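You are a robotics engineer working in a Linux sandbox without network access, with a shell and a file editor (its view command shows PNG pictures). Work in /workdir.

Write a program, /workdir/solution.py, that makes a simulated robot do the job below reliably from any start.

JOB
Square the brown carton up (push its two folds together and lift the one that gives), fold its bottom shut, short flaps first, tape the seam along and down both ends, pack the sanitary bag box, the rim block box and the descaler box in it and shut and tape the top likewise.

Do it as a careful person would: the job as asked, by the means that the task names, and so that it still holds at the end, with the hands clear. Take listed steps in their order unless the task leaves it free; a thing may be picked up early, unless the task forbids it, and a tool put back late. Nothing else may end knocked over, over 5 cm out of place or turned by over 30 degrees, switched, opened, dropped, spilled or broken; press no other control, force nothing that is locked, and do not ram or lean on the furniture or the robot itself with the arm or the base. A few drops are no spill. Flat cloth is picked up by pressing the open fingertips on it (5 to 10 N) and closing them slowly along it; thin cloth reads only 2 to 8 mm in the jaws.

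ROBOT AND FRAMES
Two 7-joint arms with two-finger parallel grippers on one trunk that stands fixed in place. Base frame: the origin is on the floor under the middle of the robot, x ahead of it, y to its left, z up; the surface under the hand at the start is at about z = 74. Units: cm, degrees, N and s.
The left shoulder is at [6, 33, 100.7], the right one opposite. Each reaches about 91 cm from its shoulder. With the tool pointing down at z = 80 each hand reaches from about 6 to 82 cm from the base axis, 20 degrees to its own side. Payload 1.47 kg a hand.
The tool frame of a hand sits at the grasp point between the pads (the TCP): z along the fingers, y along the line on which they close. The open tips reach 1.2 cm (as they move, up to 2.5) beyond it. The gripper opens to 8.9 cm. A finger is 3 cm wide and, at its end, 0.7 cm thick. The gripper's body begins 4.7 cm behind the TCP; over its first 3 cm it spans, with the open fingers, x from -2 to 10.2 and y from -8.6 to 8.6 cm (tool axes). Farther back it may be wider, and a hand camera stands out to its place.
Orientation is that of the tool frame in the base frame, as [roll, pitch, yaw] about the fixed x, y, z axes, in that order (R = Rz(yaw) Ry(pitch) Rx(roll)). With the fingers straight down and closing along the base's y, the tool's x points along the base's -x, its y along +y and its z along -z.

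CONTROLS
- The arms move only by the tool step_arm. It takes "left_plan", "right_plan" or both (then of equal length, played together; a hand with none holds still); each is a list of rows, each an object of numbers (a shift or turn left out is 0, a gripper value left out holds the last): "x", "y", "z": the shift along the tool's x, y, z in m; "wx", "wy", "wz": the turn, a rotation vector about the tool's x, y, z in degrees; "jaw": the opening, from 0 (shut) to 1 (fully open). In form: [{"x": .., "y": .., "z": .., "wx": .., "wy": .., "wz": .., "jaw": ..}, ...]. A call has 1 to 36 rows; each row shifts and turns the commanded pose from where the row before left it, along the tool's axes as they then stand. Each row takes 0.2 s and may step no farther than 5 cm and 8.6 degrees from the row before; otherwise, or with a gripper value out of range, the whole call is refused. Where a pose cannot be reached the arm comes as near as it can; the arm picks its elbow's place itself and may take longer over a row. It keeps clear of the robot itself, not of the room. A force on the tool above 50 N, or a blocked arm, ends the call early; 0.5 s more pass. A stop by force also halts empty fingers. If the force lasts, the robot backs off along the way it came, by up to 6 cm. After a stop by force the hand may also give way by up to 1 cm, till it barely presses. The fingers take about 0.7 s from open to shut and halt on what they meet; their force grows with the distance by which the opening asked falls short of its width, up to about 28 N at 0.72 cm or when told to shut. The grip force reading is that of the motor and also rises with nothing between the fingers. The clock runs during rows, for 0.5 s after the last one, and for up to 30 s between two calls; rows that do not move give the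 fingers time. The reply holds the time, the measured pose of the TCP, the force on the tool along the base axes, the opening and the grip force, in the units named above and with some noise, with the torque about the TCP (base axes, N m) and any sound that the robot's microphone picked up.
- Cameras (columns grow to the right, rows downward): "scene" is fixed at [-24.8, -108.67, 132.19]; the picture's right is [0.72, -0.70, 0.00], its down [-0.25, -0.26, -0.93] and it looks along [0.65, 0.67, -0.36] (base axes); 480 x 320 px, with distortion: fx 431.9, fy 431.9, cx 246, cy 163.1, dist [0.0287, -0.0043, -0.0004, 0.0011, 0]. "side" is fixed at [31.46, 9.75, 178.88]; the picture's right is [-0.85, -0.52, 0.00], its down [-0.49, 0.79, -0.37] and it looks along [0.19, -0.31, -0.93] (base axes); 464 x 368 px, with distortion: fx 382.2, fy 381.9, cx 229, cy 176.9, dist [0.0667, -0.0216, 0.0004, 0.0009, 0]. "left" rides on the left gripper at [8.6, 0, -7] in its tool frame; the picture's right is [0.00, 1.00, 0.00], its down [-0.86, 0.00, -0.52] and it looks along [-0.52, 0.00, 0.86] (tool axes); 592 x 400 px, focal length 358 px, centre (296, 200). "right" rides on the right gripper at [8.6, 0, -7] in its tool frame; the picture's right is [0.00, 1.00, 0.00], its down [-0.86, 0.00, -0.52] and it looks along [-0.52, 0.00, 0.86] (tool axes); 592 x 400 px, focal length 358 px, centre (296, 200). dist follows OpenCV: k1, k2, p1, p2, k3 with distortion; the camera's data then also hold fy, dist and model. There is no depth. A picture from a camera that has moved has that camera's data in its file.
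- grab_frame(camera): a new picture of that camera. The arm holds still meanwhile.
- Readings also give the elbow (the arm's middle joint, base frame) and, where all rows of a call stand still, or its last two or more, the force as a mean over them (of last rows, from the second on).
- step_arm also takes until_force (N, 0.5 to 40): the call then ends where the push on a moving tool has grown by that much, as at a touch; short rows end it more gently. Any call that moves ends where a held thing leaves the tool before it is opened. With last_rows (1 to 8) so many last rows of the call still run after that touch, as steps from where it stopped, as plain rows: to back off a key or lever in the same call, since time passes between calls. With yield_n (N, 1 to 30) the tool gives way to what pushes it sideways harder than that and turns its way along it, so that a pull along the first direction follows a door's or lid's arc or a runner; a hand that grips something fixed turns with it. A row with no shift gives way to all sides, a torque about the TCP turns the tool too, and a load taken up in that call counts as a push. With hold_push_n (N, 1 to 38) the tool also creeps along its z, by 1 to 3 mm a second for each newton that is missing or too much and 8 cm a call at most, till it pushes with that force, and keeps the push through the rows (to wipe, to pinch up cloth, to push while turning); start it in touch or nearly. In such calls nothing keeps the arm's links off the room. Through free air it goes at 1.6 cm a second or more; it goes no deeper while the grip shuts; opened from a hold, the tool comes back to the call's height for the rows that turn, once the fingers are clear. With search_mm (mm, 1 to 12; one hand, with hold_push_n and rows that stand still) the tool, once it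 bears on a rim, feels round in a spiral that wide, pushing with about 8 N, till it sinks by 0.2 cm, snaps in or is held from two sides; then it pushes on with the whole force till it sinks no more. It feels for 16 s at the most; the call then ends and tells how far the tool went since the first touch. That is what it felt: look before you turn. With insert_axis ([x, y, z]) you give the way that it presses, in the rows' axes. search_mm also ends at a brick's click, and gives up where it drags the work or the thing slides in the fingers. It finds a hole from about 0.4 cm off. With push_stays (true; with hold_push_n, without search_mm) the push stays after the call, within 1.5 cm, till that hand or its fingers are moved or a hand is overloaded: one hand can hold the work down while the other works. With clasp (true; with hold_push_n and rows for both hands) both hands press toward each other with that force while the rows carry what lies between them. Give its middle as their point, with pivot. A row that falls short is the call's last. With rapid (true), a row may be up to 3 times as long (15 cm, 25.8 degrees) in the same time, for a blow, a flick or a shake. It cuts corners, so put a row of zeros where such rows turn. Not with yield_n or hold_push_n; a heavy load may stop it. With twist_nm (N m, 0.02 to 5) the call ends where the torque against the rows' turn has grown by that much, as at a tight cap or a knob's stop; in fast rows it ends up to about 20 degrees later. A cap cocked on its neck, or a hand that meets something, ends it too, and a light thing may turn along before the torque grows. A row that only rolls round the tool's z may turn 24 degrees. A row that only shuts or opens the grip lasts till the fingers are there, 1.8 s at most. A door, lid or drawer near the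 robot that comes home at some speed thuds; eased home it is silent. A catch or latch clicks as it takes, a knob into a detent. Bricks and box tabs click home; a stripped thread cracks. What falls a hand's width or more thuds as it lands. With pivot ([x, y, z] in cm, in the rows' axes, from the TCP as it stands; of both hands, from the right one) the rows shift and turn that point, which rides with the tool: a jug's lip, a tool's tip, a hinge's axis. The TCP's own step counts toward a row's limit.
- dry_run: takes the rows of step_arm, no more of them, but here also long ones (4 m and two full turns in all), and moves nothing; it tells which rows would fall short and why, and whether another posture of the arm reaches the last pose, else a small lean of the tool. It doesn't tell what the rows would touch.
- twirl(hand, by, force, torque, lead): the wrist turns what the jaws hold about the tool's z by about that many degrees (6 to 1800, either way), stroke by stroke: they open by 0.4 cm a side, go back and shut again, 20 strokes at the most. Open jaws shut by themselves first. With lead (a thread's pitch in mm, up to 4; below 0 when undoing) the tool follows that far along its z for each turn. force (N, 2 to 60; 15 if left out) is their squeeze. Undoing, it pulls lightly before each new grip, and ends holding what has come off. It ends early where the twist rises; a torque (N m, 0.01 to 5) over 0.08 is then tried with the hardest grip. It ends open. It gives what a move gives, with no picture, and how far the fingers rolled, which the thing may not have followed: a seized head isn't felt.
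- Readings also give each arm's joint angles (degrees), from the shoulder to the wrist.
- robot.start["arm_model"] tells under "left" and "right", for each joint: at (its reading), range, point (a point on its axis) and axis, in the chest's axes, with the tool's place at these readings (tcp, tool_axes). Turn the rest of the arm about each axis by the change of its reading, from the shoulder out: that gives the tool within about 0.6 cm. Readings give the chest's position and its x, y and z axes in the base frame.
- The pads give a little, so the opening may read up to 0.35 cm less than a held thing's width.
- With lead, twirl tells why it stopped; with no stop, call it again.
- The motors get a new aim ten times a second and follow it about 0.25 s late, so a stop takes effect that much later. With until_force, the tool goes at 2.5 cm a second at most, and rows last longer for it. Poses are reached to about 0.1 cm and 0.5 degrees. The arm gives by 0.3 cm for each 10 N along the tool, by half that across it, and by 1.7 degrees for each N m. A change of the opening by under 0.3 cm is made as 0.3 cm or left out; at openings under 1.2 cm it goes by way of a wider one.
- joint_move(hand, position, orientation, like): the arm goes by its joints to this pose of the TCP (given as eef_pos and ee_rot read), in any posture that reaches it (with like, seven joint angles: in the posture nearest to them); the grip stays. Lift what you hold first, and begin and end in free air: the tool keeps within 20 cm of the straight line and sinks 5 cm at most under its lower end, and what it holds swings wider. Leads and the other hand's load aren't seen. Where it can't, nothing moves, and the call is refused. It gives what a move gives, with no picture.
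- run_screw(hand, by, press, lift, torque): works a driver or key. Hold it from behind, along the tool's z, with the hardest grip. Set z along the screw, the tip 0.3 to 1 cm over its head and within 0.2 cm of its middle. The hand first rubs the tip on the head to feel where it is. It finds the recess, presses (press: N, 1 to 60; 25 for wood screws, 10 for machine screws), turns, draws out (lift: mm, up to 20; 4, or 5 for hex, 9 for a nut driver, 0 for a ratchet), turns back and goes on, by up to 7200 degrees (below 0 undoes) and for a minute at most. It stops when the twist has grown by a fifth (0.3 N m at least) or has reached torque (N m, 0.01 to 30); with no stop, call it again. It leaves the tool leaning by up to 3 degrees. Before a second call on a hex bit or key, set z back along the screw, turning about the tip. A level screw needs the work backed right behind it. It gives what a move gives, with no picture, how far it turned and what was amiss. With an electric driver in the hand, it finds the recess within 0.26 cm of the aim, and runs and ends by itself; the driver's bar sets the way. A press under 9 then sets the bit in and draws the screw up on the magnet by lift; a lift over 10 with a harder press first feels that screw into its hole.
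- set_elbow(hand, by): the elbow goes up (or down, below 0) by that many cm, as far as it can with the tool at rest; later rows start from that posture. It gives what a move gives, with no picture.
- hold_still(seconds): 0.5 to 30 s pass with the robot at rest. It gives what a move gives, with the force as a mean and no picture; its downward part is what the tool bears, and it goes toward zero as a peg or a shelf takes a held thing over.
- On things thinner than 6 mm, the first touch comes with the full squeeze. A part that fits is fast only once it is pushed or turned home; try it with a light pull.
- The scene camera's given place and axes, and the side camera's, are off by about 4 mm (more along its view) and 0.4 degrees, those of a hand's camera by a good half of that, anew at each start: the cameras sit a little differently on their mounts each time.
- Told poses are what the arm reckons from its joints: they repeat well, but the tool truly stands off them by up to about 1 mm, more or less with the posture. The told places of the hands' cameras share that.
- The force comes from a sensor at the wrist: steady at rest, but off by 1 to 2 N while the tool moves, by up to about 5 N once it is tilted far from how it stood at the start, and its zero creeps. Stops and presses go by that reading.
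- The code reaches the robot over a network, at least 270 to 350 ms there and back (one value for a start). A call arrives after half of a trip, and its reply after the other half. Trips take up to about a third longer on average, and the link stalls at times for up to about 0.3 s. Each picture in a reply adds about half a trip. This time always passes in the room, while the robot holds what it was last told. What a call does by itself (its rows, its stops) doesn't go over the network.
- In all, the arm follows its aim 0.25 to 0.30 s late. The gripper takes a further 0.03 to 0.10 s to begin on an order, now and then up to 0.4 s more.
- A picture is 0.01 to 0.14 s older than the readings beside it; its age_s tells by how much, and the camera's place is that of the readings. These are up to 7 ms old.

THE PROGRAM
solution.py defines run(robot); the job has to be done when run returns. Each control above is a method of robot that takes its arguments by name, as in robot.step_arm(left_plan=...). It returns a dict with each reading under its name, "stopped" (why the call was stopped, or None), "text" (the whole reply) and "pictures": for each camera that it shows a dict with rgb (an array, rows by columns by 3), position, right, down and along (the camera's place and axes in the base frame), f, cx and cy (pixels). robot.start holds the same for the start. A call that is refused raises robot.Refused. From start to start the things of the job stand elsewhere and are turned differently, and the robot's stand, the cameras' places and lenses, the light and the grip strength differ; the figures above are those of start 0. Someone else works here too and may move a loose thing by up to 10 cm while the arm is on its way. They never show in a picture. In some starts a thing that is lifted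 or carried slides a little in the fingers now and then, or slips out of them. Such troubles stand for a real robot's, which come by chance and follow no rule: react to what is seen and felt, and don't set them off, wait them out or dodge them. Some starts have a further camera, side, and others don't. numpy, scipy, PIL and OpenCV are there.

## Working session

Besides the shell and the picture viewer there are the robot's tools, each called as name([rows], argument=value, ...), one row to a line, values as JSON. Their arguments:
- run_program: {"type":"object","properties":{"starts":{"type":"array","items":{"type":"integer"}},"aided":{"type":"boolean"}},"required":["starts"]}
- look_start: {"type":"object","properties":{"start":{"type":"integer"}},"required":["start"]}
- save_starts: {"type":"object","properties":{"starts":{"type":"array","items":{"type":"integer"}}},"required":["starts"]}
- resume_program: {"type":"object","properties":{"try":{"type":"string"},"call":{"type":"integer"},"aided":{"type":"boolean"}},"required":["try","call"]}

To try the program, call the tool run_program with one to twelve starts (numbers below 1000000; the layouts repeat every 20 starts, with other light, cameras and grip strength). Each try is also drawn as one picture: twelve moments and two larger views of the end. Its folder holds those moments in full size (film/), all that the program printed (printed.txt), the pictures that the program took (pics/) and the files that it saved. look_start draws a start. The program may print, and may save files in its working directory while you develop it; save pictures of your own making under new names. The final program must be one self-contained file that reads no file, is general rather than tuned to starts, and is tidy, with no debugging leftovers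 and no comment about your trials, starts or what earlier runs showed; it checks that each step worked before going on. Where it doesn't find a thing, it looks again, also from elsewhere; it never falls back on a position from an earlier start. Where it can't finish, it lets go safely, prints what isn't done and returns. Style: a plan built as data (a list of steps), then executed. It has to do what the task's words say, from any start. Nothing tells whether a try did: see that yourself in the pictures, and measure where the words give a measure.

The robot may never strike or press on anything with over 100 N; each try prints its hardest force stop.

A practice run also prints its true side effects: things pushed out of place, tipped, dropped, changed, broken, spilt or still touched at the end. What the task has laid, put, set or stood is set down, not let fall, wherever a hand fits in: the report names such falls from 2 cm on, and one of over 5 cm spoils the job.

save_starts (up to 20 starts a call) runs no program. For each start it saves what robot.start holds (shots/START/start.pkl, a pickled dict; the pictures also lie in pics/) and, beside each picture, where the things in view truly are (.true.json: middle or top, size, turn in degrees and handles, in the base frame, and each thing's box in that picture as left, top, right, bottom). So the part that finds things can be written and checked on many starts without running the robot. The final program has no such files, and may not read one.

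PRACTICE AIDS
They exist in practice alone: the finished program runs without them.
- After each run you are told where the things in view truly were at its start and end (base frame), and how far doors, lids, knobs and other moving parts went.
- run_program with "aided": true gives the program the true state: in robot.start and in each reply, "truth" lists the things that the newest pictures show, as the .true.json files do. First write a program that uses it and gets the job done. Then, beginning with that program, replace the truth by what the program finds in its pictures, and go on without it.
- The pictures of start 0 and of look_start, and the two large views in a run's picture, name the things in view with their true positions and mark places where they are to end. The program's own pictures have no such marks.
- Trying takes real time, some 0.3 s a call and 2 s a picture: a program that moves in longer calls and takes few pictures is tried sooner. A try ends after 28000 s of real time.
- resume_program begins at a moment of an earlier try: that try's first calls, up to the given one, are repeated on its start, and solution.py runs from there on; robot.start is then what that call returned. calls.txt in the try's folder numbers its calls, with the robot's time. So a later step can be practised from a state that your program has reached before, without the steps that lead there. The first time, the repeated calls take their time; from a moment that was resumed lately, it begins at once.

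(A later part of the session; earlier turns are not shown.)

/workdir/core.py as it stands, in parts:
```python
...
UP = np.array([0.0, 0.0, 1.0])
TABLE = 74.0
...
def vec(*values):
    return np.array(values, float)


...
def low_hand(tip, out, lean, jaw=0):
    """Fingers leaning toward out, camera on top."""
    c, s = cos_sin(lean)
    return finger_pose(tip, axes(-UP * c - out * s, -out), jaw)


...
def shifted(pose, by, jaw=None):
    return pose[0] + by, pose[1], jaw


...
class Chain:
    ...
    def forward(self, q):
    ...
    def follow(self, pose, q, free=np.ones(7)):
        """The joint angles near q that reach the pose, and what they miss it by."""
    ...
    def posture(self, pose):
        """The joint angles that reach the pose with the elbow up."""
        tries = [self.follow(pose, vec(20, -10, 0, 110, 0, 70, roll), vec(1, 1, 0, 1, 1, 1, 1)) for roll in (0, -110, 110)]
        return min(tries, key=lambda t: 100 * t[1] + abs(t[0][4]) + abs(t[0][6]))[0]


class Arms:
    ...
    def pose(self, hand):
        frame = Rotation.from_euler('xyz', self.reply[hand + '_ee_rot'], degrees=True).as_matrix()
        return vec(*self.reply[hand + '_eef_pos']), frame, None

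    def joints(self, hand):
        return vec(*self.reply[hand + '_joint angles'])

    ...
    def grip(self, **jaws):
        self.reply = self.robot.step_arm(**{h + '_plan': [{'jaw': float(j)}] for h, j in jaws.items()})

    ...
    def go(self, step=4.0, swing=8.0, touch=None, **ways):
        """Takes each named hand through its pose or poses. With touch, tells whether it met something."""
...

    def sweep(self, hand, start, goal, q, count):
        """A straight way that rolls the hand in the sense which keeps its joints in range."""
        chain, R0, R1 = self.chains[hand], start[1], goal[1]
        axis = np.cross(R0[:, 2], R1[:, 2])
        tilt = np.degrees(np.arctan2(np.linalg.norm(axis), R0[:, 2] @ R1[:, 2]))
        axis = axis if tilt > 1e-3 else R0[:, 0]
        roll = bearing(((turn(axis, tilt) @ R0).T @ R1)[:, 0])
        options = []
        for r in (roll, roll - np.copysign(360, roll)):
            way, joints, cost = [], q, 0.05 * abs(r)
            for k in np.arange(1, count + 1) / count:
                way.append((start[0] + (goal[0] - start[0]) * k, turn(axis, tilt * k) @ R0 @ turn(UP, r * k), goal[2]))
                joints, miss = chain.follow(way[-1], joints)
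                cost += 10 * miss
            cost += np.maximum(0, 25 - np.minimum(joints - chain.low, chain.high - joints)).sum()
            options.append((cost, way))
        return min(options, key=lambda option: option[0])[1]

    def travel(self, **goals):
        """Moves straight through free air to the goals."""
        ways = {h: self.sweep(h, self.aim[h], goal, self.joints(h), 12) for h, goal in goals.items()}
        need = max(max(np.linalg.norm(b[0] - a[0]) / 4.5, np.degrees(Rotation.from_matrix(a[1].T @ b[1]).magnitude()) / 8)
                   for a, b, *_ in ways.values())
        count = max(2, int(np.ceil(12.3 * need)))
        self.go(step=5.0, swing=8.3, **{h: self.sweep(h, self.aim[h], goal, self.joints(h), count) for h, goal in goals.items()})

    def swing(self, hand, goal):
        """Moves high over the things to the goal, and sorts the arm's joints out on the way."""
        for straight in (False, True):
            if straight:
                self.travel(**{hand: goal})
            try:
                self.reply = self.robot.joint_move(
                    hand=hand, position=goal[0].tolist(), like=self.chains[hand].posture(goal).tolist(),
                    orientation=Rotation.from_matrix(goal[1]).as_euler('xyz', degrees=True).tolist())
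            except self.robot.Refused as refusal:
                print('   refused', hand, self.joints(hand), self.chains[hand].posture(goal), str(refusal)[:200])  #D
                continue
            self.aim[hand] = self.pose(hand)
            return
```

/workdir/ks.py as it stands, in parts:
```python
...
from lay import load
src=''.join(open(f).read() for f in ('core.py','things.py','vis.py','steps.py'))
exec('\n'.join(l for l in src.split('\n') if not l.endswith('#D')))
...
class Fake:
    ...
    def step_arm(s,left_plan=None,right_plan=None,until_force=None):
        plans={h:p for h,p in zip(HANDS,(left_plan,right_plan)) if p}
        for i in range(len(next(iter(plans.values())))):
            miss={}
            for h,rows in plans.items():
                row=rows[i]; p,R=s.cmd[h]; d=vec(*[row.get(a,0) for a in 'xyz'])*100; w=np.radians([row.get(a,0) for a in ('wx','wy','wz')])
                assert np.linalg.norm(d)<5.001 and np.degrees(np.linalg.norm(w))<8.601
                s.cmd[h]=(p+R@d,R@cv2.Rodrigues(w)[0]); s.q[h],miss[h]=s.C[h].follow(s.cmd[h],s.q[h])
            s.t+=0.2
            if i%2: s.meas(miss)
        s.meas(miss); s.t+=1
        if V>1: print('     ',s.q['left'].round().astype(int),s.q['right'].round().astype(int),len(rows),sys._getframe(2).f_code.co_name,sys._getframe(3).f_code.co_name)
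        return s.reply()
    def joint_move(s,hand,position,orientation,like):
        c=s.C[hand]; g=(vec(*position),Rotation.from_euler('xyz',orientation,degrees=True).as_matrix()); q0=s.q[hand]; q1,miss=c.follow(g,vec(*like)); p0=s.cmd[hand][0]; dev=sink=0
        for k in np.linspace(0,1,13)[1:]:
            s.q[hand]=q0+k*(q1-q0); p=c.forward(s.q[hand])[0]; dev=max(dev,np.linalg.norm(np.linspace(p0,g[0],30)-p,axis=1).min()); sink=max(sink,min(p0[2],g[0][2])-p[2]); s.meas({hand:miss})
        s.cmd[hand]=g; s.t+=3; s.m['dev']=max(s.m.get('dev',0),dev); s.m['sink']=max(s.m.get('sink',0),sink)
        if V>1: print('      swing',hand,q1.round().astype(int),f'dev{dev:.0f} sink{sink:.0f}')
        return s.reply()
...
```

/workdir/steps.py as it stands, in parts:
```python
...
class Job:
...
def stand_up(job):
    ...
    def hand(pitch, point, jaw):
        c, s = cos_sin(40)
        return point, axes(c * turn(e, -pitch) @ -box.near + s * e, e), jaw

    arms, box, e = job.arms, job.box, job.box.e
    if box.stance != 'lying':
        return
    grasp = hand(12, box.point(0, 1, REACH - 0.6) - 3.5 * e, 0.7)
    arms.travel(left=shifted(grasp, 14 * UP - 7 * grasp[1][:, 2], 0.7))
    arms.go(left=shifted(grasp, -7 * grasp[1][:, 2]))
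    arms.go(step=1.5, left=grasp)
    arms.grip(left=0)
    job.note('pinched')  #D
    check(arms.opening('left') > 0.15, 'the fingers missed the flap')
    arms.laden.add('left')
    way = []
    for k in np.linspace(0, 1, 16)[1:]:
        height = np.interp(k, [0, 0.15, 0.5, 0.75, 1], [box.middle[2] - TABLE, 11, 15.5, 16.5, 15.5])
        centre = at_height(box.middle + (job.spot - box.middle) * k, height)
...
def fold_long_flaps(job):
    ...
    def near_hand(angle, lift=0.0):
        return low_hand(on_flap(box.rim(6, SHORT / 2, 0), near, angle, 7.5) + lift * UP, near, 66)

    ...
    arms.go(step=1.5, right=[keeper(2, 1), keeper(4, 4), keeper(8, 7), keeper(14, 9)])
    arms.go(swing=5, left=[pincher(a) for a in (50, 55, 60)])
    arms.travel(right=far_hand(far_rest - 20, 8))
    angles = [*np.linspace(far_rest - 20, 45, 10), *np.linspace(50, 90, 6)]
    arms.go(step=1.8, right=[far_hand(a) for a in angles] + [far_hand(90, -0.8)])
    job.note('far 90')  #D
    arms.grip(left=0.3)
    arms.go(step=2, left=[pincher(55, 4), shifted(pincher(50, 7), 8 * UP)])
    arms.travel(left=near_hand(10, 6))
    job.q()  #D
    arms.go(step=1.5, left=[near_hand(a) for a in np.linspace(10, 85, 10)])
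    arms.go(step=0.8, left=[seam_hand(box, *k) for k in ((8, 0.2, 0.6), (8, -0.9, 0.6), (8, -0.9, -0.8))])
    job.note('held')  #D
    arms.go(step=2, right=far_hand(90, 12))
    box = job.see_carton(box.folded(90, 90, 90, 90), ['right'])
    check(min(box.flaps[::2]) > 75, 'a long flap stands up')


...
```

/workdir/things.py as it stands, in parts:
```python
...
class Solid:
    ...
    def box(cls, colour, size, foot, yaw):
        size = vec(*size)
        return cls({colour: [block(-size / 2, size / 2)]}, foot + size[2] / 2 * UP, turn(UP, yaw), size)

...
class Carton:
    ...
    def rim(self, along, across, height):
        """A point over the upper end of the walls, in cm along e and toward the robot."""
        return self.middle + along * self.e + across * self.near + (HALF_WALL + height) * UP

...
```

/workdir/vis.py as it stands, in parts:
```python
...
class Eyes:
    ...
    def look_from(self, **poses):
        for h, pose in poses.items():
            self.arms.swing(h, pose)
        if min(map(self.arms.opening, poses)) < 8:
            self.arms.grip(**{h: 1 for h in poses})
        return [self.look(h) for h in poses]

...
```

```bash
cd /workdir && python3 ko.py 1 left 8 14 15 17 19 | cut -c1-130; python3 ko.py 1 right 6 11 13 14 17 19 21 | cut -c1-130
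```

```text
## 8 stand_up:804 49 [ 25.9 -17.2 101.6]
  [154  40 -70 145  46 -41 -69] -> [ 44  28  -1  71  37  59 -61] lim21J1 ez109 base25 rate13 elbow[ 19.  20. 124.]
  [124  21 -35 141  54 -58 -92] -> [ 62  30 -29  70  52  65 -67] lim29J6 ez114 base25 rate8 elbow[ 17.  18. 124.]
  [  80   -6    0  141 -127   48   63] -> [ 13  34  45  73   6  53 -47] lim34J5 ez120 base25 rate27 elbow[ 24.  25. 123.]
  [  91   18    0  139   53  -66 -101] -> [ 74  36 -50  69  65  73 -70] lim16J6 ez116 base25 rate23 elbow[ 15.  15. 122.]
  [  44   -8   35  141 -126   45   66] -> [  3  43  65  72 -14  54 -36] lim30J5 ez117 base25 rate18 elbow[ 27.  27. 121.]
  [   6  -18   70  139 -126   35   75] -> [ -1  57  85  71 -39  60 -25] lim23J5 ez113 base25 rate22 elbow[ 31.  28. 116.]
## 14 fold_long_flaps:906 76 [ 45.2  -2.7 105.6]
  [  69   37  -70  104   96  123 -128] -> [ 46  51 -54  75 105 131 -69] lim42J7 ez114 base47 rate6 elbow[ 26.  18. 117.]
  [  45   22  -35  104   80  105 -127] -> [ 33  43 -29  75  88 119 -70] lim42J7 ez117 base47 rate5 elbow[ 27.  22. 119.]
  [  15   18    0  105   72   96 -125] -> [ 15  39   1  76  72 107 -68] lim43J7 ez118 base47 rate6 elbow[ 28.  27. 120.]
  [ -14   21   35  105   64   87 -122] -> [ -4  42  30  77  57  97 -64] lim46J7 ez117 base47 rate6 elbow[ 29.  32. 119.]
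  [ -40   37   70  107   47   72 -114] -> [-17  50  53  78  43  88 -58] lim55J7 ez114 base46 rate6 elbow[ 31.  36. 117.]
## 15 fold_long_flaps:919 268 [ 33.1 -22.8 108.4]
  [ 130   42  -70   86  161  -29 -113] -> [ 138   48  -76  100  163  -19 -107] lim7J5 ez112 base15 rate4 elbow[ -7.  14. 119.]
  [107   3 -35 116 -85  37 106] -> [109   4 -37 123 -96  36 120] lim38J7 ez123 base24 rate4 elbow[  7.  26. 130.]
  [113  28 -35  92 116 -40 -80] -> [128  33 -51 109 105 -30 -57] lim43J1 ez115 base14 rate14 elbow[ -2.  16. 124.]
  [ 73   3   0 116 -86  38 106] -> [ 73   3  -1 124 -97  38 119] lim42J7 ez124 base24 rate3 elbow[  8.  26. 130.]
  [ 86  23   0  94  99 -50 -73] -> [ 90  23  -3 111  87 -49 -52] lim45J6 ez117 base14 rate4 elbow[  6.  17. 126.]
  [ 39   3  35 116 -87  40 106] -> [ 39   4  34 124 -98  40 119] lim45J7 ez124 base24 rate3 elbow[  9.  27. 130.]
  [ 59  27  35  95  87 -62 -72] -> [ 58  27  34 110  79 -61 -55] lim33J6 ez116 base14 rate4 elbow[ 12.  17. 125.]
  [  6   7  70 116 -91  44 106] -> [   6    8   69  124 -101   45  118] lim50J7 ez121 base24 rate5 elbow[ 11.  27. 129.]
  [ 39  43  70  93  70 -80 -77] -> [ 34  45  69 108  64 -82 -64] lim13J6 ez112 base14 rate4 elbow[ 22.  16. 120.]
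## 17 turn_over:1046 78 [ 53.3  -6.  100.8]
  [ 69  46 -70  76  74 102  64] -> [  65   75  -93   84  129  136 -114] lim30J2 ez101 base38 rate7 elbow[ 23.  10. 109.]
  [ 51  31 -35  78  52  86  71] -> [  52   42  -48   82   85  105 -122] lim36J7 ez113 base39 rate8 elbow[ 23.  18. 120.]
  [27 27  0 80 36 78 78] -> [  24   33   -5   83   63   87 -118] lim35J7 ez116 base39 rate9 elbow[ 25.  25. 122.]
  [ 2 31 35 81 19 72 87] -> [ -12   41   47   86   35   71 -107] lim44J7 ez113 base40 rate12 elbow[ 28.  34. 120.]
## 19 spread_long_flaps:1072 23 [ 38.8 -19.1 101.2]
  [ 110   37  -70   86   33   69 -171] -> [ 117   34  -75   90   30   70 -169] lim1J7 ez121 base32 rate4 elbow[  3.  15. 124.]
  [  88   22  -35   88    8   63 -157] -> [  92   17  -36   91    5   64 -154] lim17J7 ez125 base32 rate4 elbow[  9.  20. 127.]
  [  60   19    0   88   -7   63 -148] -> [  61   14    0   91   -7   65 -146] lim27J7 ez126 base32 rate4 elbow[ 12.  22. 128.]
  [  32   22   35   87  -21   65 -139] -> [  30   17   37   90  -19   66 -139] lim36J7 ez125 base32 rate4 elbow[ 15.  24. 127.]
  [  10   37   70   85  -45   75 -127] -> [   6   33   74   89  -42   75 -126] lim48J7 ez122 base32 rate4 elbow[ 23.  26. 124.]
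  [-70 -75  70  83  79  99 173] -> [-67 -74  67  86  77 101 172] lim2J7 ez105 base30 rate4 elbow[ -1.   6. 111.]
## 6 push_folds:779 89 [ 43.2 -45.1  90.5]
  [ 57 -33 -70 137 -36  61 102] -> [ 51 -34 -56 126 -25  76  98] lim37J4 ez125 base32 rate14 elbow[  1. -47. 127.]
  [ 78 -78 -70 132 -68  96 125] -> [ 81 -73 -59 121 -55 104 125] lim29J2 ez103 base35 rate6 elbow[  6. -61. 112.]
  [  33   33  -70  108 -146  -64 -139] -> [  34   27  -73   96 -151  -79 -132] lim16J6 ez120 base38 rate6 elbow[ 21. -29. 126.]
  [ 18 -13 -35 139  -9  52  81] -> [ 19 -20 -32 127  -8  71  83] lim34J4 ez129 base31 rate9 elbow[  1. -37. 130.]
  [  10   20  -35  106 -167  -58 -119] -> [   9   15  -34   95 -169  -74 -115] lim6J5 ez123 base38 rate6 elbow[ 18. -34. 128.]
  [-18 -10   0 139   0  51  74] -> [-20 -17   2 127   4  70  73] lim34J4 ez129 base31 rate8 elbow[  3. -32. 130.]
  [-54 -13  35 139   9  52  67] -> [-62 -22  39 126  17  73  61] lim35J4 ez129 base31 rate9 elbow[  6. -25. 129.]
  [-46  20  35 106 167 -58 -93] -> [-55  17  47  95 170 -74 -95] lim0J5 ez123 base38 rate6 elbow[ 16. -41. 128.]
  [-114  -78   70  132   68   96   23] -> [-116  -70   59  121   57  107   25] lim32J2 ez104 base35 rate6 elbow[ 22. -11. 113.]
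  [-69  33  70 108 146 -64 -73] -> [-72  30  79  96 153 -78 -78] lim17J6 ez120 base38 rate6 elbow[ 16. -46. 125.]
## 11 fold_short_flaps:878 40 [ 35.5 -36.8 108. ]
  [ 38 -53 -35 134 -16  83 133] -> [ 46 -43 -34 131 -13  75 140] lim29J4 ez121 base28 rate3 elbow[ -3. -47. 125.]
  [  22  -12  -35  109 -172  -76  -74] -> [  27   -4  -29  103 -169  -74  -64] lim3J5 ez130 base30 rate3 elbow[  9. -34. 130.]
  [-19 -39   0 134  15  82  99] -> [-15 -34   9 131  19  77 110] lim29J4 ez127 base28 rate3 elbow[ -5. -29. 128.]
  [ -20   -9    0  110 -165  -78  -83] -> [ -14   -4    9  103 -165  -75  -68] lim10J5 ez130 base30 rate3 elbow[  9. -33. 130.]
  [-81 -55  35 130  42 104  68] -> [-78 -57  42 126  50 104  79] lim34J4 ez116 base30 rate3 elbow[  5. -10. 120.]
  [ -63  -12   35  110 -158  -80  -92] -> [ -58   -6   49  103 -161  -76  -73] lim11J5 ez130 base30 rate3 elbow[  9. -31. 130.]
## 13 fold_long_flaps:906 46 [ 48.3 -20.3 109. ]
  [  51    2  -70  127 -102  -68   58] -> [  50   -6  -80  129 -114  -72   56] lim7J6 ez123 base33 rate5 elbow[  9. -38. 130.]
  [ 91 -55 -70 117 175 -34 129] -> [ 78 -62 -66 121 174 -43 125] lim0J5 ez112 base33 rate2 elbow[  6. -58. 116.]
  [ 39 -36 -35 146  59  38 -98] -> [ 25 -45 -38 149  47  51 -96] lim27J4 ez124 base27 rate5 elbow[ -9. -43. 124.]
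  [  17    1  -35  127 -103  -67   58] -> [  10   -1  -42  129 -111  -76   54] lim19J6 ez126 base33 rate4 elbow[ 10. -36. 130.]
  [  -6  -28    0  144   76   59 -107] -> [ -13  -33  -10  147   66   71 -108] lim28J4 ez128 base28 rate4 elbow[ -6. -31. 128.]
  [ -18    1    0  127 -103  -66   58] -> [ -25   -1   -7  129 -110  -77   54] lim18J6 ez126 base33 rate4 elbow[ 10. -36. 130.]
  [ -52  -35   35  143   88   81 -110] -> [ -59  -36   24  145   78   94 -115] lim29J4 ez127 base28 rate3 elbow[  1. -20. 127.]
  [ -53    1   35  127 -103  -66   58] -> [ -61   -1   28  129 -110  -77   53] lim18J6 ez126 base33 rate4 elbow[ 10. -35. 130.]
  [ -87    2   70  126 -104  -65   59] -> [ -98   -3   65  130 -109  -79   53] lim16J6 ez123 base33 rate4 elbow[ 11. -35. 130.]
## 14 fold_long_flaps:914 58 [ 58.1 -24.5 109.4]
  [ 43  39 -70  61  42 116  18] -> [ 81  27 -89  90  33 103  22] lim62J6 ez122 base46 rate4 elbow[ 13. -20. 127.]
  [147 -64 -70  59 -59 125  73] -> [135 -70 -62  88 -51 118  91] lim28J1 ez107 base46 rate4 elbow[ 28. -48. 113.]
  [ 27  27 -35  63  22 108  28] -> [ 44   6 -34  92  13  95  39] lim66J4 ez125 base46 rate4 elbow[ 13. -30. 129.]
  [  5  24   0  63   9 105  36] -> [ 9  5  2 92 10 94 42] lim66J4 ez125 base46 rate4 elbow[ 14. -32. 129.]
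  [-18  27  35  64  -5 105  45] -> [-24   6  38  92   7  94  44] lim67J4 ez125 base46 rate4 elbow[ 14. -33. 129.]
  [-34  39  70  63 -24 108  57] -> [-59  26  88  92 -13  95  61] lim66J4 ez122 base46 rate4 elbow[ 17. -41. 127.]
  [-138  -62   70   58   76  135    7] -> [-114  -69   59   85   69  136   -1] lim33J2 ez106 base46 rate4 elbow[ 21. -11. 114.]
## 17 close_in:931 239 [ 40.5 -54.6  92.2]
  [ 16 -41 -70 163 -45   5 -11] -> [  3 -48 -50 163 -22  17 -24] lim13J4 ez119 base20 rate14 elbow[-13. -38. 123.]
  [  1 -30 -35 162  52   6 -82] -> [-25 -36 -14 161  44  22 -71] lim18J4 ez112 base23 rate21 elbow[ -6. -29. 127.]
  [-35 -23   0 159  77  21 -99] -> [-44 -35   4 159  60  31 -82] lim21J4 ez120 base24 rate12 elbow[ -3. -24. 128.]
  [ -73  -29   35  158   87   37 -103] -> [-88 -46  40 157  80  58 -93] lim8J7 ez119 base25 rate19 elbow[  9. -15. 124.]
  [-134  -11   70  148  -96  -47   52] -> [-174   51  126  163  -32   19  -18] lim1J1 ez119 base21 rate21 elbow[-14. -39. 122.]
## 19 turn_over:1046 78 [ 34.7 -38.3 100.8]
  [-37 -39   0 149  36  78  73] -> [ -44  -28   -7  154   53   87 -129] lim14J7 ez124 base23 rate7 elbow[ -1. -27. 129.]
  [-87 -50  35 146  54 102  52] -> [-171   50  126  157   27   62 -105] lim4J1 ez118 base22 rate12 elbow[-14. -41. 122.]
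## 21 spread_long_flaps:1072 23 [ 49.2 -25.2 101.2]
  [ 76   2 -70 108   8  82  34] -> [ 69  11 -70  99  16  88  26] lim64J4 ez126 base44 rate5 elbow[ 13. -28. 129.]
  [117 -64 -70 103 -48 104  81] -> [120 -62 -71  96 -48 107  77] lim45J2 ez111 base45 rate3 elbow[ 23. -52. 116.]
  [ 41   1 -35 108   8  82  35] -> [ 40   5 -37 100  10  86  31] lim64J4 ez128 base44 rate3 elbow[ 13. -31. 129.]
  [  6   1   0 108   7  82  35] -> [  5   4  -1 100   7  86  34] lim64J4 ez128 base44 rate3 elbow[ 13. -32. 130.]
  [-28   1  35 108   7  82  35] -> [-29   5  35 100   4  86  36] lim64J4 ez128 base44 rate3 elbow[ 14. -34. 130.]
  [-63   2  70 108   6  81  36] -> [-59  10  69 100  -2  86  41] lim64J4 ez127 base44 rate4 elbow[ 14. -37. 129.]
  [-104  -62   70  102   56  113   -5] -> [-111  -59   72   94   56  115   -4] lim48J2 ez113 base45 rate3 elbow[ 19. -12. 117.]
```

```bash
cd /workdir && python3 - <<'E'
s=open('core.py').read()
i=s.index("    def sweep(self, hand")
s=s[:i]+'''    def travel(self, **goals):
        """Moves straight through free air to the goals, turning the hands the way that keeps their joints in range."""
        ways = {}
        for h, goal in goals.items():
            chain, start, q = self.chains[h], self.aim[h][0], self.joints(h)
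            change = chain.posture(goal) - q
            ways[h] = [(start + k * (goal[0] - start), chain.forward(q + k * change)[1], goal[2])
                       for k in np.arange(1, 6) / 6] + [goal]
        self.go(step=5.0, swing=8.3, **ways)

    def raise_elbow(self, hand):
        """Sorts the arm's joints out where they have wandered; the hand comes back to its pose."""
        place, frame, _ = self.aim[hand]
        posture = self.chains[hand].posture(self.aim[hand])
        if np.abs(posture - self.joints(hand)).max() > 20:
            try:
                self.reply = self.robot.joint_move(hand=hand, position=place.tolist(), like=posture.tolist(),
                                                   orientation=Rotation.from_matrix(frame).as_euler('xyz', degrees=True).tolist())
            except self.robot.Refused as refusal:
                print(f'the {hand} arm keeps its posture: {refusal}')
            self.aim[hand] = self.pose(hand)
'''
s=s.replace('''        tries = [self.follow(pose, vec(20, -10, 0, 110, 0, 70, roll), vec(1, 1, 0, 1, 1, 1, 1)) for roll in (0, -110, 110)]
        return min(tries, key=lambda t: 100 * t[1] + abs(t[0][4]) + abs(t[0][6]))[0]''','''        seeds = [vec(20, 10, 0, 110, twist, 70, roll) for twist in (0, -90, 90) for roll in (0, -110, 110)]
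        tries = [self.follow(pose, seed, vec(1, 1, 0, 1, 1, 1, 1)) for seed in seeds]
        return min(tries, key=lambda t: 100 * t[1] + abs(t[0][1]) - t[0][5])[0]''')
open('core.py','w').write(s)
s=open('vis.py').read()
s=s.replace('''        for h, pose in poses.items():
            self.arms.swing(h, pose)
        if min(map(self.arms.opening, poses)) < 8:
            self.arms.grip(**{h: 1 for h in poses})
''','''        self.arms.travel(**{h: (*pose[:2], 1) for h, pose in poses.items()})
        for h in poses:
            self.arms.raise_elbow(h)
''')
open('vis.py','w').write(s)
E
python3 ks.py 1 1 | cut -c1-175
```

```text
 1 find the things            miss[0. 0.] lim[32. 47.]J[7, 7] j3[31. 90.] arms41 base[42. 40.] ez[128. 123.] ey[39. 52.] reach[48. 57.] close[42. 44.] dev16,0 
 1 make room at the folds     miss[0. 0.] lim[49. 29.]J[4, 4] j3[ 7. 25.] arms25 base[38. 28.] ez[120. 128.] ey[41. 35.] reach[54. 44.] close[38. 28.] dev1,0 
 1 push the folds together an miss[0. 0.] lim[41. 35.]J[7, 4] j3[15. 65.] arms32 base[37. 31.] ez[125. 128.] ey[42. 41.] reach[46. 43.] close[37. 31.] dev0,0 
 1 stand the carton up        miss[0. 0.] lim[26. 60.]J[5, 4] j3[145.   5.] arms25 base[25. 40.] ez[114. 128.] ey[49. 27.] reach[61. 45.] close[32. 43.] dev28,28 
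 1 square the carton          miss[0. 0.] lim[49. 41.]J[4, 4] j3[11. 42.] arms24 base[38. 32.] ez[121. 125.] ey[41. 27.] reach[63. 46.] close[38. 34.] dev0,0 
 1 fold the short bottom flap miss[0. 0.] lim[49. 33.]J[4, 4] j3[ 2. 53.] arms17 base[38. 30.] ez[122. 122.] ey[41. 27.] reach[63. 44.] close[38. 30.] dev0,0 
 1 fold the long bottom flaps miss[2.3 0. ] lim[24. 29.]J[4, 4] j3[41. 20.] arms7 base[24. 28.] ez[113. 125.] ey[41. 35.] reach[65. 61.] close[41. 28.] dev0,0 
 1 take the tape gun for the  miss[0. 0.] lim[47. 22.]J[7, 7] j3[22. 32.] arms24 base[24. 25.] ez[124. 128.] ey[15. 39.] reach[50. 59.] close[50. 25.] dev0,0 
 1 tape the bottom seam       miss[0. 0.] lim[40. 42.]J[7, 6] j3[23. 37.] arms18 base[24. 31.] ez[124. 120.] ey[26. 43.] reach[50. 64.] close[42. 46.] dev0,0 
 1 put the tape gun back afte miss[0. 0.] lim[55. 20.]J[7, 7] j3[21. 12.] arms24 base[26. 24.] ez[130. 128.] ey[26. 40.] reach[42. 51.] close[42. 24.] dev0,0 
 1 check the bottom seam      miss[0. 0.] lim[49. 26.]J[4, 4] j3[34.  3.] arms27 base[29. 27.] ez[125. 127.] ey[49. 27.] reach[41. 44.] close[38. 27.] dev2,0 
 1 turn the carton over       miss[0. 0.] lim[34. 15.]J[7, 7] j3[23. 38.] arms34 base[38. 24.] ez[116. 123.] ey[40. 50.] reach[57. 45.] close[38. 24.] dev1,0 
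 1 spread the long flaps      miss[0. 0.] lim[26. 62.]J[7, 4] j3[13. 45.] arms14 base[31. 41.] ez[126. 127.] ey[40. 38.] reach[55. 51.] close[38. 44.] dev0,0 
 1 pack the sanitary bag box  miss[0. 0.] lim[53. 62.]J[4, 4] j3[11.  3.] arms31 base[33. 41.] ez[118. 129.] ey[39. 26.] reach[57. 44.] close[40. 44.] dev0,0 
 1 pack the rim block box     miss[0. 0.] lim[20. 62.]J[4, 4] j3[88.  3.] arms27 base[24. 41.] ez[117. 129.] ey[53. 26.] reach[59. 44.] close[24. 44.] dev0,0 
 1 pack the descaler box      miss[0. 0.] lim[46. 62.]J[4, 4] j3[44.  3.] arms30 base[34. 41.] ez[118. 129.] ey[44. 26.] reach[58. 44.] close[37. 44.] dev1,0 
 1 fold the short top flaps i miss[0. 0.] lim[49. 27.]J[4, 4] j3[40. 70.] arms17 base[38. 28.] ez[119. 121.] ey[47. 26.] reach[59. 44.] close[38. 28.] dev1,0 
 1 fold the long top flaps sh miss[2.7 0. ] lim[ 3. 20.]J[7, 7] j3[44. 20.] arms5 base[23. 27.] ez[111. 124.] ey[41. 36.] reach[65. 58.] close[40. 27.] dev0,0 
 1 take the tape gun for the  miss[0. 0.] lim[29. 22.]J[7, 7] j3[38. 32.] arms25 base[24. 25.] ez[119. 128.] ey[ 9. 39.] reach[51. 54.] close[51. 25.] dev0,0 
 1 tape the top seam          miss[0. 0.] lim[19. 55.]J[7, 6] j3[45. 37.] arms22 base[24. 31.] ez[119. 121.] ey[21. 46.] reach[51. 60.] close[41. 43.] dev0,0 
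 1 put the tape gun back afte miss[0. 0.] lim[36. 20.]J[7, 7] j3[45. 13.] arms25 base[25. 24.] ez[128. 128.] ey[21. 40.] reach[41. 47.] close[41. 24.] dev0,0 
 1 check the top seam         miss[0. 0.] lim[49. 26.]J[4, 4] j3[47.  3.] arms26 base[27. 27.] ez[122. 127.] ey[52. 26.] reach[41. 44.] close[38. 27.] dev4,0 
1 spot [ 44.  -22.1] t 619
```

```bash
cd /workdir && sed -i "s/if V>1: print('     ',s.q\['left'\]/if V>1: print('     ',f\"a{s.m['arms']:.0f} m{s.m['miss'].max():.1f}\",s.q['left']/" ks.py && python3 ks.py 2 1 > /tmp/k2.txt; awk '/^find the/,/^make room/' /tmp/k2.txt | cut -c1-120; awk '/^stand the/,/^square/' /tmp/k2.txt | cut -c1-120;  awk '/^fold the long bottom/,/^take/' /tmp/k2.txt | cut -c1-120
```

```text
find the things
      a41 m0.0 [ 37 -16 -23 114  25  73 -81] [ 87 -40 -90  81  -9 100 -94] 14 travel look_from
      swing left [ 11 -14   0 114  32  76 -86] dev0 sink0
      swing right [ -35   12    0   80   26  105 -122] dev16 sink0
      a41 m0.0 [ -2 -33  31 116   2  65  28] [-38 -31   9 119  21  65 -33] 13 travel look_from
      swing left [ 43 -26   0 115 -22  69  46] dev1 sink0
      a41 m0.0 [ 29  -6  -4 123  -1  63 115] [-47  13  25 102  -6  67  70] 13 travel look_from
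      swing right [-25  12   0 102   0  66  66] dev0 sink0
 1 find the things            miss[0. 0.] lim[32. 47.]J[7, 7] j3[31. 90.] arms41 base[42. 40.] ez[128. 123.] ey[39. 52.]
make room at the folds
stand the carton up
      a25 m0.0 [  24  -11   54  140 -126   41   68] [-55 -31   5 121  48  92 -39] 18 travel stand_up
      a25 m0.0 [  29   25   53  144 -142   77   69] [-55 -31   5 121  48  92 -39] 4 stand_up runk
      a25 m0.0 [  30   34   47  132 -149   73   65] [-55 -31   5 121  48  92 -39] 5 stand_up runk
      a25 m0.0 [  30   34   47  132 -149   73   65] [-55 -31   5 121  48  92 -39] 1 stand_up runk
      a25 m0.0 [  7  61  74  64 -26  60 -29] [-55 -31   5 121  48  92 -39] 30 stand_up runk
      a25 m0.0 [  2  56  72  78 -33  46 -28] [-55 -31   5 121  48  92 -39] 4 stand_up runk
      a25 m0.0 [  2  56  72  78 -33  46 -28] [-55 -31   5 121  48  92 -39] 1 stand_up runk
      a25 m0.0 [  0  51  77  72 -29  57 -29] [-55 -31   5 121  48  92 -39] 3 stand_up runk
      a25 m0.0 [-89  40 145 128 -40  47  81] [-56 -24   3 115  45  95 -42] 17 travel look_from
      swing left [ 43 -31   0 130   2  37  52] dev28 sink28
 1 stand the carton up        miss[0. 0.] lim[26. 60.]J[5, 4] j3[145.   5.] arms25 base[25. 40.] ez[114. 128.] ey[49. 27
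square the carton
fold the long bottom flaps shut
      a26 m0.0 [  46   22  -37  104   81  106 -127] [ -21  -28   12  143   80   65 -108] 20 travel fold_long_flaps
      a21 m0.0 [  51   25  -34  109   85   99 -133] [ -20  -18   14  150   90   60 -127] 9 fold_long_flaps runk
      a21 m0.0 [  51   25  -34  109   85   99 -133] [ -20  -18   14  150   90   60 -127] 1 fold_long_flaps runk
      a21 m0.0 [  51   25  -34  109   85   99 -133] [ -20  -10   14  151   95   58 -137] 7 fold_long_flaps runk
      a19 m0.0 [ 43  43 -29  87  88 110 -85] [ -20  -10   14  151   95   58 -137] 10 fold_long_flaps runk
      a19 m0.0 [ 43  43 -29  87  88 110 -85] [ -28  -32    2  146   70   78 -111] 15 fold_long_flaps runk
      a19 m0.0 [ 40  49 -28  81  90 113 -70] [ -28  -32    2  146   70   78 -111] 3 fold_long_flaps runk
      a19 m0.0 [ 40  49 -28  81  90 113 -70] [ -7  25  17  64   3 105  40] 18 travel fold_long_flaps
      a14 m0.0 [ 40  49 -28  81  90 113 -70] [ -7   7  20 111   8  74  40] 21 fold_long_flaps runk
      a14 m0.0 [ 40  49 -28  81  90 113 -70] [ -7   7  20 111   8  74  40] 1 fold_long_flaps runk
      a14 m0.0 [ 34  43 -30  75  89 120 -70] [ -7   7  20 111   8  74  40] 8 fold_long_flaps runk
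      a7 m2.3 [ 92   3 -20 116 -86  38 106] [ -7   7  20 111   8  74  40] 28 travel fold_long_flaps
      a7 m2.3 [  87   23  -22  108 -102   29  128] [ -7   7  20 111   8  74  40] 13 fold_long_flaps runk
      a7 m2.3 [ 86  30 -22 101 -99  28 128] [ -7   7  20 111   8  74  40] 7 fold_long_flaps runk
      a7 m2.3 [ 86  30 -22 101 -99  28 128] [-7  5 20 92  8 94 43] 7 fold_long_flaps runk
      a7 m2.3 [ 86  30 -22 101 -99  28 128] [-25 -30 -17 120  37  84 -33] 12 travel look_from
      swing right [-50 -28   0 119  45  91 -40] dev0 sink0
 1 fold the long bottom flaps miss[2.3 0. ] lim[24. 29.]J[4, 4] j3[41. 20.] arms7 base[24. 28.] ez[113. 125.] ey[41. 35.
take the tape gun for the bottom
```

```bash
cd /workdir && python3 - <<'E'
s=open('core.py').read()
i=s.index("    def raise_elbow(self, hand")
s=s[:i]+'''    def swing(self, hand, goal):
        """Moves by the joints, high over the things, and so brings the elbow up where it has wandered."""
        try:
            self.reply = self.robot.joint_move(
                hand=hand, position=goal[0].tolist(), like=self.chains[hand].posture(goal).tolist(),
                orientation=Rotation.from_matrix(goal[1]).as_euler('xyz', degrees=True).tolist())
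            self.aim[hand] = self.pose(hand)
        except self.robot.Refused as refusal:  #D
            print('   refused', hand, self.joints(hand), self.chains[hand].posture(goal), str(refusal)[:200])  #D
            self.travel(**{hand: goal})  #D
        except self.robot.Refused:
            self.travel(**{hand: goal})
'''
open('core.py','w').write(s)
s=open('vis.py').read()
s=s.replace('''        self.arms.travel(**{h: (*pose[:2], 1) for h, pose in poses.items()})
        for h in poses:
            self.arms.raise_elbow(h)
''','''        self.arms.go(**{h: shifted(self.arms.aim[h], max(0, TABLE + 36 - self.arms.aim[h][0][2]) * UP) for h in poses})
        for h, pose in poses.items():
            self.arms.swing(h, pose)
        self.arms.grip(**{h: 1 for h in poses})
''')
open('vis.py','w').write(s)
s=open('steps.py').read()
s=s.replace('''    arms.travel(left=shifted(grasp, 14 * UP - 7 * grasp[1][:, 2], 0.7))
    arms.go(left=shifted(grasp, -7 * grasp[1][:, 2]))
''','''    arms.swing('left', shifted(grasp, 22 * UP - 7 * grasp[1][:, 2]))
    arms.go(left=shifted(grasp, -7 * grasp[1][:, 2], 0.7))
''')
s=s.replace('''    arms.travel(left=near_hand(10, 6))
''','''    arms.travel(left=shifted(near_hand(10, 6), 7 * near - 14 * e))
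    arms.go(left=near_hand(10, 6))
''')
open('steps.py','w').write(s)
E
python3 ks.py 1 1 | cut -c1-175
```

```text
 1 find the things            miss[0. 0.] lim[25. 39.]J[7, 7] j3[18. 51.] arms38 base[42. 40.] ez[129. 124.] ey[39. 50.] reach[49. 57.] close[42. 44.] dev7,0 
 1 make room at the folds     miss[0. 0.] lim[49. 29.]J[4, 4] j3[10. 15.] arms25 base[38. 28.] ez[120. 129.] ey[41. 35.] reach[61. 46.] close[38. 28.] dev3,0 
 1 push the folds together an miss[0. 0.] lim[41. 35.]J[7, 4] j3[17. 65.] arms32 base[37. 31.] ez[125. 128.] ey[41. 41.] reach[54. 47.] close[37. 31.] dev1,0 
 1 stand the carton up        miss[0. 0.] lim[34. 59.]J[5, 4] j3[46.  0.] arms25 base[25. 40.] ez[118. 129.] ey[41. 27.] reach[61. 45.] close[33. 42.] dev4,0 
 1 square the carton          miss[0. 0.] lim[34. 41.]J[4, 4] j3[11. 39.] arms24 base[38. 32.] ez[118. 126.] ey[41. 27.] reach[65. 46.] close[38. 34.] dev6,0 
 1 fold the short bottom flap miss[0. 0.] lim[49. 33.]J[4, 4] j3[ 1. 54.] arms17 base[38. 30.] ez[121. 121.] ey[41. 26.] reach[64. 44.] close[38. 30.] dev5,0 
 1 fold the long bottom flaps miss[5.4 0. ] lim[ 0. 29.]J[1, 4] j3[120.  24.] arms14 base[28. 28.] ez[117. 125.] ey[40. 35.] reach[62. 61.] close[28. 28.] dev0,0 the left hand
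1 spot [ 44.  -22.1] t 216
```

```bash
cd /workdir && python3 ks.py 2 1 > /tmp/k2.txt;  awk '/^fold the long bottom/,/^take/' /tmp/k2.txt | cut -c1-220 | tail -6
```

```text
      a14 m0.0 [ 39  48 -26  81  89 112 -70] [-10   8  24 111   8  73  41] 21 fold_long_flaps runk
      a14 m0.0 [ 39  48 -26  81  89 112 -70] [-10   8  24 111   8  73  41] 1 fold_long_flaps runk
      a14 m0.0 [ 33  42 -28  75  88 119 -70] [-10   8  24 111   8  73  41] 8 fold_long_flaps runk
      a14 m5.4 [ 175   45 -119  152   20   -4   24] [-10   8  24 111   8  73  41] 28 travel fold_long_flaps
 1 fold the long bottom flaps miss[5.4 0. ] lim[ 0. 29.]J[1, 4] j3[120.  24.] arms14 base[28. 28.] ez[117. 125.] ey[40. 35.] reach[62. 61.] close[28. 28.] dev0,0 the left hand fell short by 5.0 cm and 6 degrees
1 spot [ 44.  -22.1] t 216
```

```bash
cd /workdir && python3 - <<'E'
s=open('steps.py').read()
s=s.replace('''    arms.travel(left=shifted(near_hand(10, 6), 7 * near - 14 * e))
    arms.go(left=near_hand(10, 6))
''','''    arms.travel(left=low_hand(box.rim(-14, 14, 14), near, 0))
    arms.travel(left=near_hand(10, 6))
''')
open('steps.py','w').write(s)
E
python3 ks.py 1 1 | cut -c1-175 | tail -16; (python3 ks.py 0 0 2 3 4 5 6 7 8 9 > /tmp/ka.txt &  python3 ks.py 0 10 11 12 13 14 15 16 17 18 19 > /tmp/kb.txt; wait); cat /tmp/ka.txt /tmp/kb.txt | wc -l
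```

```text
 1 take the tape gun for the  miss[0. 0.] lim[48. 21.]J[7, 4] j3[62. 31.] arms23 base[24. 24.] ez[120. 128.] ey[11. 37.] reach[50. 59.] close[50. 24.] dev2,1 
 1 tape the bottom seam       miss[0. 0.] lim[25. 42.]J[1, 6] j3[87. 20.] arms18 base[24. 31.] ez[119. 120.] ey[23. 41.] reach[50. 64.] close[42. 46.] dev0,0 
 1 put the tape gun back afte miss[0. 0.] lim[25. 19.]J[1, 4] j3[87. 26.] arms24 base[26. 23.] ez[128. 128.] ey[23. 37.] reach[42. 51.] close[42. 23.] dev0,0 
 1 check the bottom seam      miss[0. 0.] lim[ 4. 26.]J[1, 4] j3[106.   6.] arms26 base[27. 27.] ez[128. 126.] ey[41. 26.] reach[43. 44.] close[38. 27.] dev13,10 
 1 turn the carton over       miss[0. 0.] lim[34. 15.]J[7, 7] j3[15. 43.] arms34 base[38. 24.] ez[116. 122.] ey[41. 51.] reach[59. 44.] close[38. 24.] dev2,0 
 1 spread the long flaps      miss[0. 0.] lim[25. 62.]J[7, 4] j3[15. 45.] arms14 base[31. 41.] ez[126. 127.] ey[41. 38.] reach[57. 55.] close[38. 44.] dev3,0 
 1 pack the sanitary bag box  miss[0. 0.] lim[49. 62.]J[4, 4] j3[15.  0.] arms31 base[33. 41.] ez[118. 129.] ey[41. 26.] reach[57. 44.] close[38. 44.] dev1,0 
 1 pack the rim block box     miss[0. 0.] lim[19. 62.]J[4, 4] j3[66.  0.] arms27 base[23. 41.] ez[117. 129.] ey[48. 26.] reach[61. 44.] close[23. 44.] dev5,0 
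 1 pack the descaler box      miss[0. 0.] lim[46. 62.]J[4, 4] j3[44.  0.] arms25 base[34. 41.] ez[118. 129.] ey[40. 26.] reach[64. 44.] close[37. 44.] dev6,0 
 1 fold the short top flaps i miss[0. 0.] lim[48. 27.]J[4, 4] j3[38. 68.] arms17 base[38. 27.] ez[119. 122.] ey[41. 26.] reach[64. 44.] close[38. 27.] dev8,0 
 1 fold the long top flaps sh miss[0. 0.] lim[ 3. 20.]J[7, 7] j3[87. 20.] arms14 base[23. 27.] ez[108. 124.] ey[41. 36.] reach[59. 58.] close[39. 27.] dev2,0 
 1 take the tape gun for the  miss[0. 0.] lim[46. 21.]J[2, 4] j3[65. 31.] arms26 base[24. 24.] ez[108. 128.] ey[ 6. 36.] reach[47. 54.] close[47. 24.] dev2,1 
 1 tape the top seam          miss[0. 0.] lim[30. 54.]J[1, 6] j3[78. 20.] arms22 base[24. 31.] ez[108. 121.] ey[14. 44.] reach[47. 60.] close[37. 43.] dev0,0 
 1 put the tape gun back afte miss[0. 0.] lim[30. 19.]J[1, 4] j3[78. 23.] arms25 base[25. 23.] ez[115. 128.] ey[14. 37.] reach[37. 47.] close[37. 23.] dev0,0 
 1 check the top seam         miss[0. 0.] lim[17. 25.]J[1, 4] j3[99.  6.] arms25 base[25. 26.] ez[119. 126.] ey[41. 26.] reach[40. 44.] close[37. 26.] dev23,19 
1 spot [ 44.  -22.1] t 660
118Traceback (most recent call last):
  File "/workdir/ks.py", line 87, in <module>
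    for k in map(int,sys.argv[2:]): runk(k)
                                    ~~~~^^^
  File "/workdir/ks.py", line 69, in runk
    m=(vec(*T['brown carton']['centre'])+vec(*T['brown carton back wall']['centre']))/2; flat=flat_carton(m[0],m[1],T['brown carton']['yaw'])
            ~^^^^^^^^^^^^^^^^
KeyError: 'brown carton'
```

```bash
cd /workdir && python3 ks.py 2 1 > /tmp/k2.txt;  awk '/^fold the long top/,/^take/' /tmp/k2.txt | cut -c1-120 ; awk '/^tape the top/,/^xx/' /tmp/k2.txt | cut -c1-120; cat lay.py | head -20; tail -3 /tmp/ka.txt /tmp/kb.txt | cut -c1-100
```

```text
fold the long top flaps shut
      a28 m0.0 [  49   23  -38  119   83  101 -166] [ -24  -21   17  149   88   62 -123] 24 travel fold_long_flaps
      a23 m0.0 [  52   30  -33  120   91   96 -172] [ -24   -4   19  151   98   58 -144] 9 fold_long_flaps runk
      a23 m0.0 [  52   30  -33  120   91   96 -172] [ -24   -4   19  151   98   58 -144] 1 fold_long_flaps runk
      a23 m0.0 [  52   30  -33  120   91   96 -172] [ -24    7   19  149  102   56 -155] 7 fold_long_flaps runk
      a19 m0.0 [ 42  52 -28  86  90 109 -92] [ -24    7   19  149  102   56 -155] 19 fold_long_flaps runk
      a19 m0.0 [ 42  52 -28  86  90 109 -92] [ -33  -25    8  153   75   75 -125] 15 fold_long_flaps runk
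      a19 m0.0 [ 39  58 -26  79  91 112 -77] [ -33  -25    8  153   75   75 -125] 3 fold_long_flaps runk
      a19 m0.0 [ 39  58 -26  79  91 112 -77] [-7 27 15 77  2 89 37] 18 travel fold_long_flaps
      a14 m0.0 [ 39  58 -26  79  91 112 -77] [ -5  13  19 118   7  61  40] 21 fold_long_flaps runk
      a14 m0.0 [ 39  58 -26  79  91 112 -77] [ -5  13  19 118   7  61  40] 1 fold_long_flaps runk
      a14 m0.0 [ 34  49 -30  77  88 118 -79] [ -5  13  19 118   7  61  40] 8 fold_long_flaps runk
      a14 m0.0 [115  16 -76 104  16  73   5] [ -5  13  19 118   7  61  40] 18 travel fold_long_flaps
      a14 m0.0 [146  53 -84 128   6  -4  55] [ -5  13  19 118   7  61  40] 14 travel fold_long_flaps
      a14 m0.0 [125  68 -67 117   9 -14  63] [ -5  13  19 118   7  61  40] 13 fold_long_flaps runk
      a14 m0.0 [121  72 -65 109  10 -11  64] [ -5  13  19 118   7  61  40] 7 fold_long_flaps runk
      a14 m0.0 [121  72 -65 109  10 -11  64] [ -6   5  19 106   9  80  41] 7 fold_long_flaps runk
      a14 m0.0 [121  72 -65 109  10 -11  64] [-6  6 19 87  8 98 43] 3 look_from seek
      swing right [-50 -28   0 119  45  91 -40] dev2 sink0
      a14 m0.0 [121  72 -65 109  10 -11  64] [-50 -28   0 119  45  91 -40] 1 look_from seek
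 1 fold the long top flaps sh miss[0. 0.] lim[ 3. 20.]J[7, 7] j3[87. 20.] arms14 base[23. 27.] ez[108. 124.] ey[41. 36.]
take the tape gun for the top
tape the top seam
      a26 m0.0 [121  72 -65 110  10 -11  64] [-23  13  12  89  32 116  14] 1 tape_seam runk
      a24 m0.0 [121  72 -65 110  10 -11  64] [  0  37  18  73  26 101  44] 13 roll tape_seam
      a24 m0.0 [121  72 -65 110  10 -11  64] [ -3  31  18  81  26 100  40] 6 roll tape_seam
      a24 m0.0 [121  72 -65 110  10 -11  64] [ -4  28  18  77  28 106  42] 9 roll tape_seam
      a24 m0.0 [121  72 -65 110  10 -11  64] [-13  14  15  93  26 110  30] 25 roll tape_seam
      a22 m0.0 [132  68 -67 127  12 -18  64] [-13  14  15  93  26 110  30] 13 tape_seam runk
      a22 m0.0 [132  68 -67 127  12 -18  64] [-36   5  -3 114  24 116 -29] 36 roll tape_seam
      a22 m0.0 [132  68 -67 127  12 -18  64] [-36   6  -4 114  24 117 -31] 1 roll tape_seam
      a22 m0.0 [132  68 -67 127  12 -18  64] [-42  22  -6 116  23 110 -54] 25 roll tape_seam
      a22 m0.0 [132  68 -67 127  12 -18  64] [-33   7  -3 119  21 107 -26] 11 roll tape_seam
      a22 m0.0 [132  68 -67 127  12 -18  64] [-37   4  -7 108  20 124 -30] 10 roll tape_seam
      a22 m0.0 [145  58 -78 134   9 -12  59] [-37   4  -7 108  20 124 -30] 5 tape_seam runk
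 1 tape the top seam          miss[0. 0.] lim[30. 54.]J[1, 6] j3[78. 20.] arms22 base[24. 31.] ez[108. 121.] ey[14. 44.]
put the tape gun back after the top
      a25 m0.0 [145  58 -78 134   9 -12  59] [-21 -22  -9 151  58  18 -78] 19 put_gun_back runk
      a25 m0.0 [145  58 -78 134   9 -12  59] [ -11    8  -21  145  122   25 -143] 6 put_gun_back runk
      a25 m0.0 [145  58 -78 134   9 -12  59] [ -11   14  -22  144  128   29 -149] 6 put_gun_back runk
      a25 m0.0 [145  58 -78 134   9 -12  59] [ -11   14  -22  144  128   29 -149] 1 put_gun_back runk
      a25 m0.0 [145  58 -78 134   9 -12  59] [-29 -35  -9 161  49  24 -74] 12 put_gun_back runk
 1 put the tape gun back afte miss[0. 0.] lim[30. 19.]J[1, 4] j3[78. 23.] arms25 base[25. 23.] ez[115. 128.] ey[14. 37.]
check the top seam
      a25 m0.0 [158  45 -99 128   3   6  46] [-40 -42  -4 147  35  45 -57] 5 look_from seek
      swing left [ 42 -33   0 132   1  36  51] dev23 sink19
      swing right [-50 -28   0 119  45  91 -40] dev1 sink0
      a25 m0.0 [ 42 -33   0 132   1  36  51] [-50 -28   0 119  45  91 -40] 1 look_from seek
 1 check the top seam         miss[0. 0.] lim[17. 25.]J[1, 4] j3[99.  6.] arms25 base[25. 26.] ez[119. 126.] ey[41. 26.]
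1 spot [ 44.  -22.1] t 660
import json,glob,numpy as np,cv2
np.set_printoptions(precision=1,suppress=True)
def load(k):
    T={}
    for f in glob.glob(f'shots/{k}/pics/*.true.json'):
        d=json.load(open(f)); d=d if isinstance(d,list) else d.get('things',d)
        for t in d: T[t['name']]=t
    return T
def rect(c,yaw,a,b):
    u=np.array([np.cos(np.radians(yaw)),np.sin(np.radians(yaw))]); v=np.array([-u[1],u[0]]); return [np.array(c[:2])+u*i+v*j for i,j in ((a[0],b[0]),(a[1],b[0]),(a[1],b[1]),(a[0],b[1]))]
if __name__=='__main__':
  M=np.full((4*260,5*300,3),255,np.uint8)
  for k in range(20):
    T=load(k); r,c=divmod(k,5); P=lambda p:(int(c*300+120-p[1]*2.6),int(r*260+250-p[0]*3+0)) if 0 else (int(c*300+105-p[1]*2.6),int(r*260+245-p[0]*2.6))
    def poly(q,col): cv2.polylines(M,[np.array([P(p) for p in q])],True,col,1,cv2.LINE_AA)
    t=T['brown carton']; poly(rect(t['centre'],t['yaw'],(-12,29),(-13.6,13.6)),(0,80,160)); poly(rect(t['centre'],t['yaw'],(-15,-12),(-3.2,3.2)),(0,0,0)); poly(rect(t['centre'],t['yaw'],(29,32),(-3.2,3.2)),(0,0,0))
    for n,col in (('sanitary bag box',(200,0,255)),('rim block box',(255,0,0)),('descaler box',(0,160,0))):
        if n in T: g=T[n]; s=g['size']; poly(rect(g['centre'],g['yaw'],(-s[0]/2,s[0]/2),(-s[1]/2,s[1]/2)),col)
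    if 'red tape gun' in T:
        g=T['red tape gun']; poly(rect(g['centre'],g['yaw'],(-15.3,-2.3),(-2.8,-.8)),(0,0,255)); cv2.circle(M,P(rect(g['centre'],g['yaw'],(3.65,0),(.8,0))[0]),14,(0,0,255),1); cv2.circle(M,P(rect(g['centre'],g['yaw'],(14.15,0),(-5.05,0))[0]),3,(0,0,0),-1)tail: option used in invalid context -- 3
```

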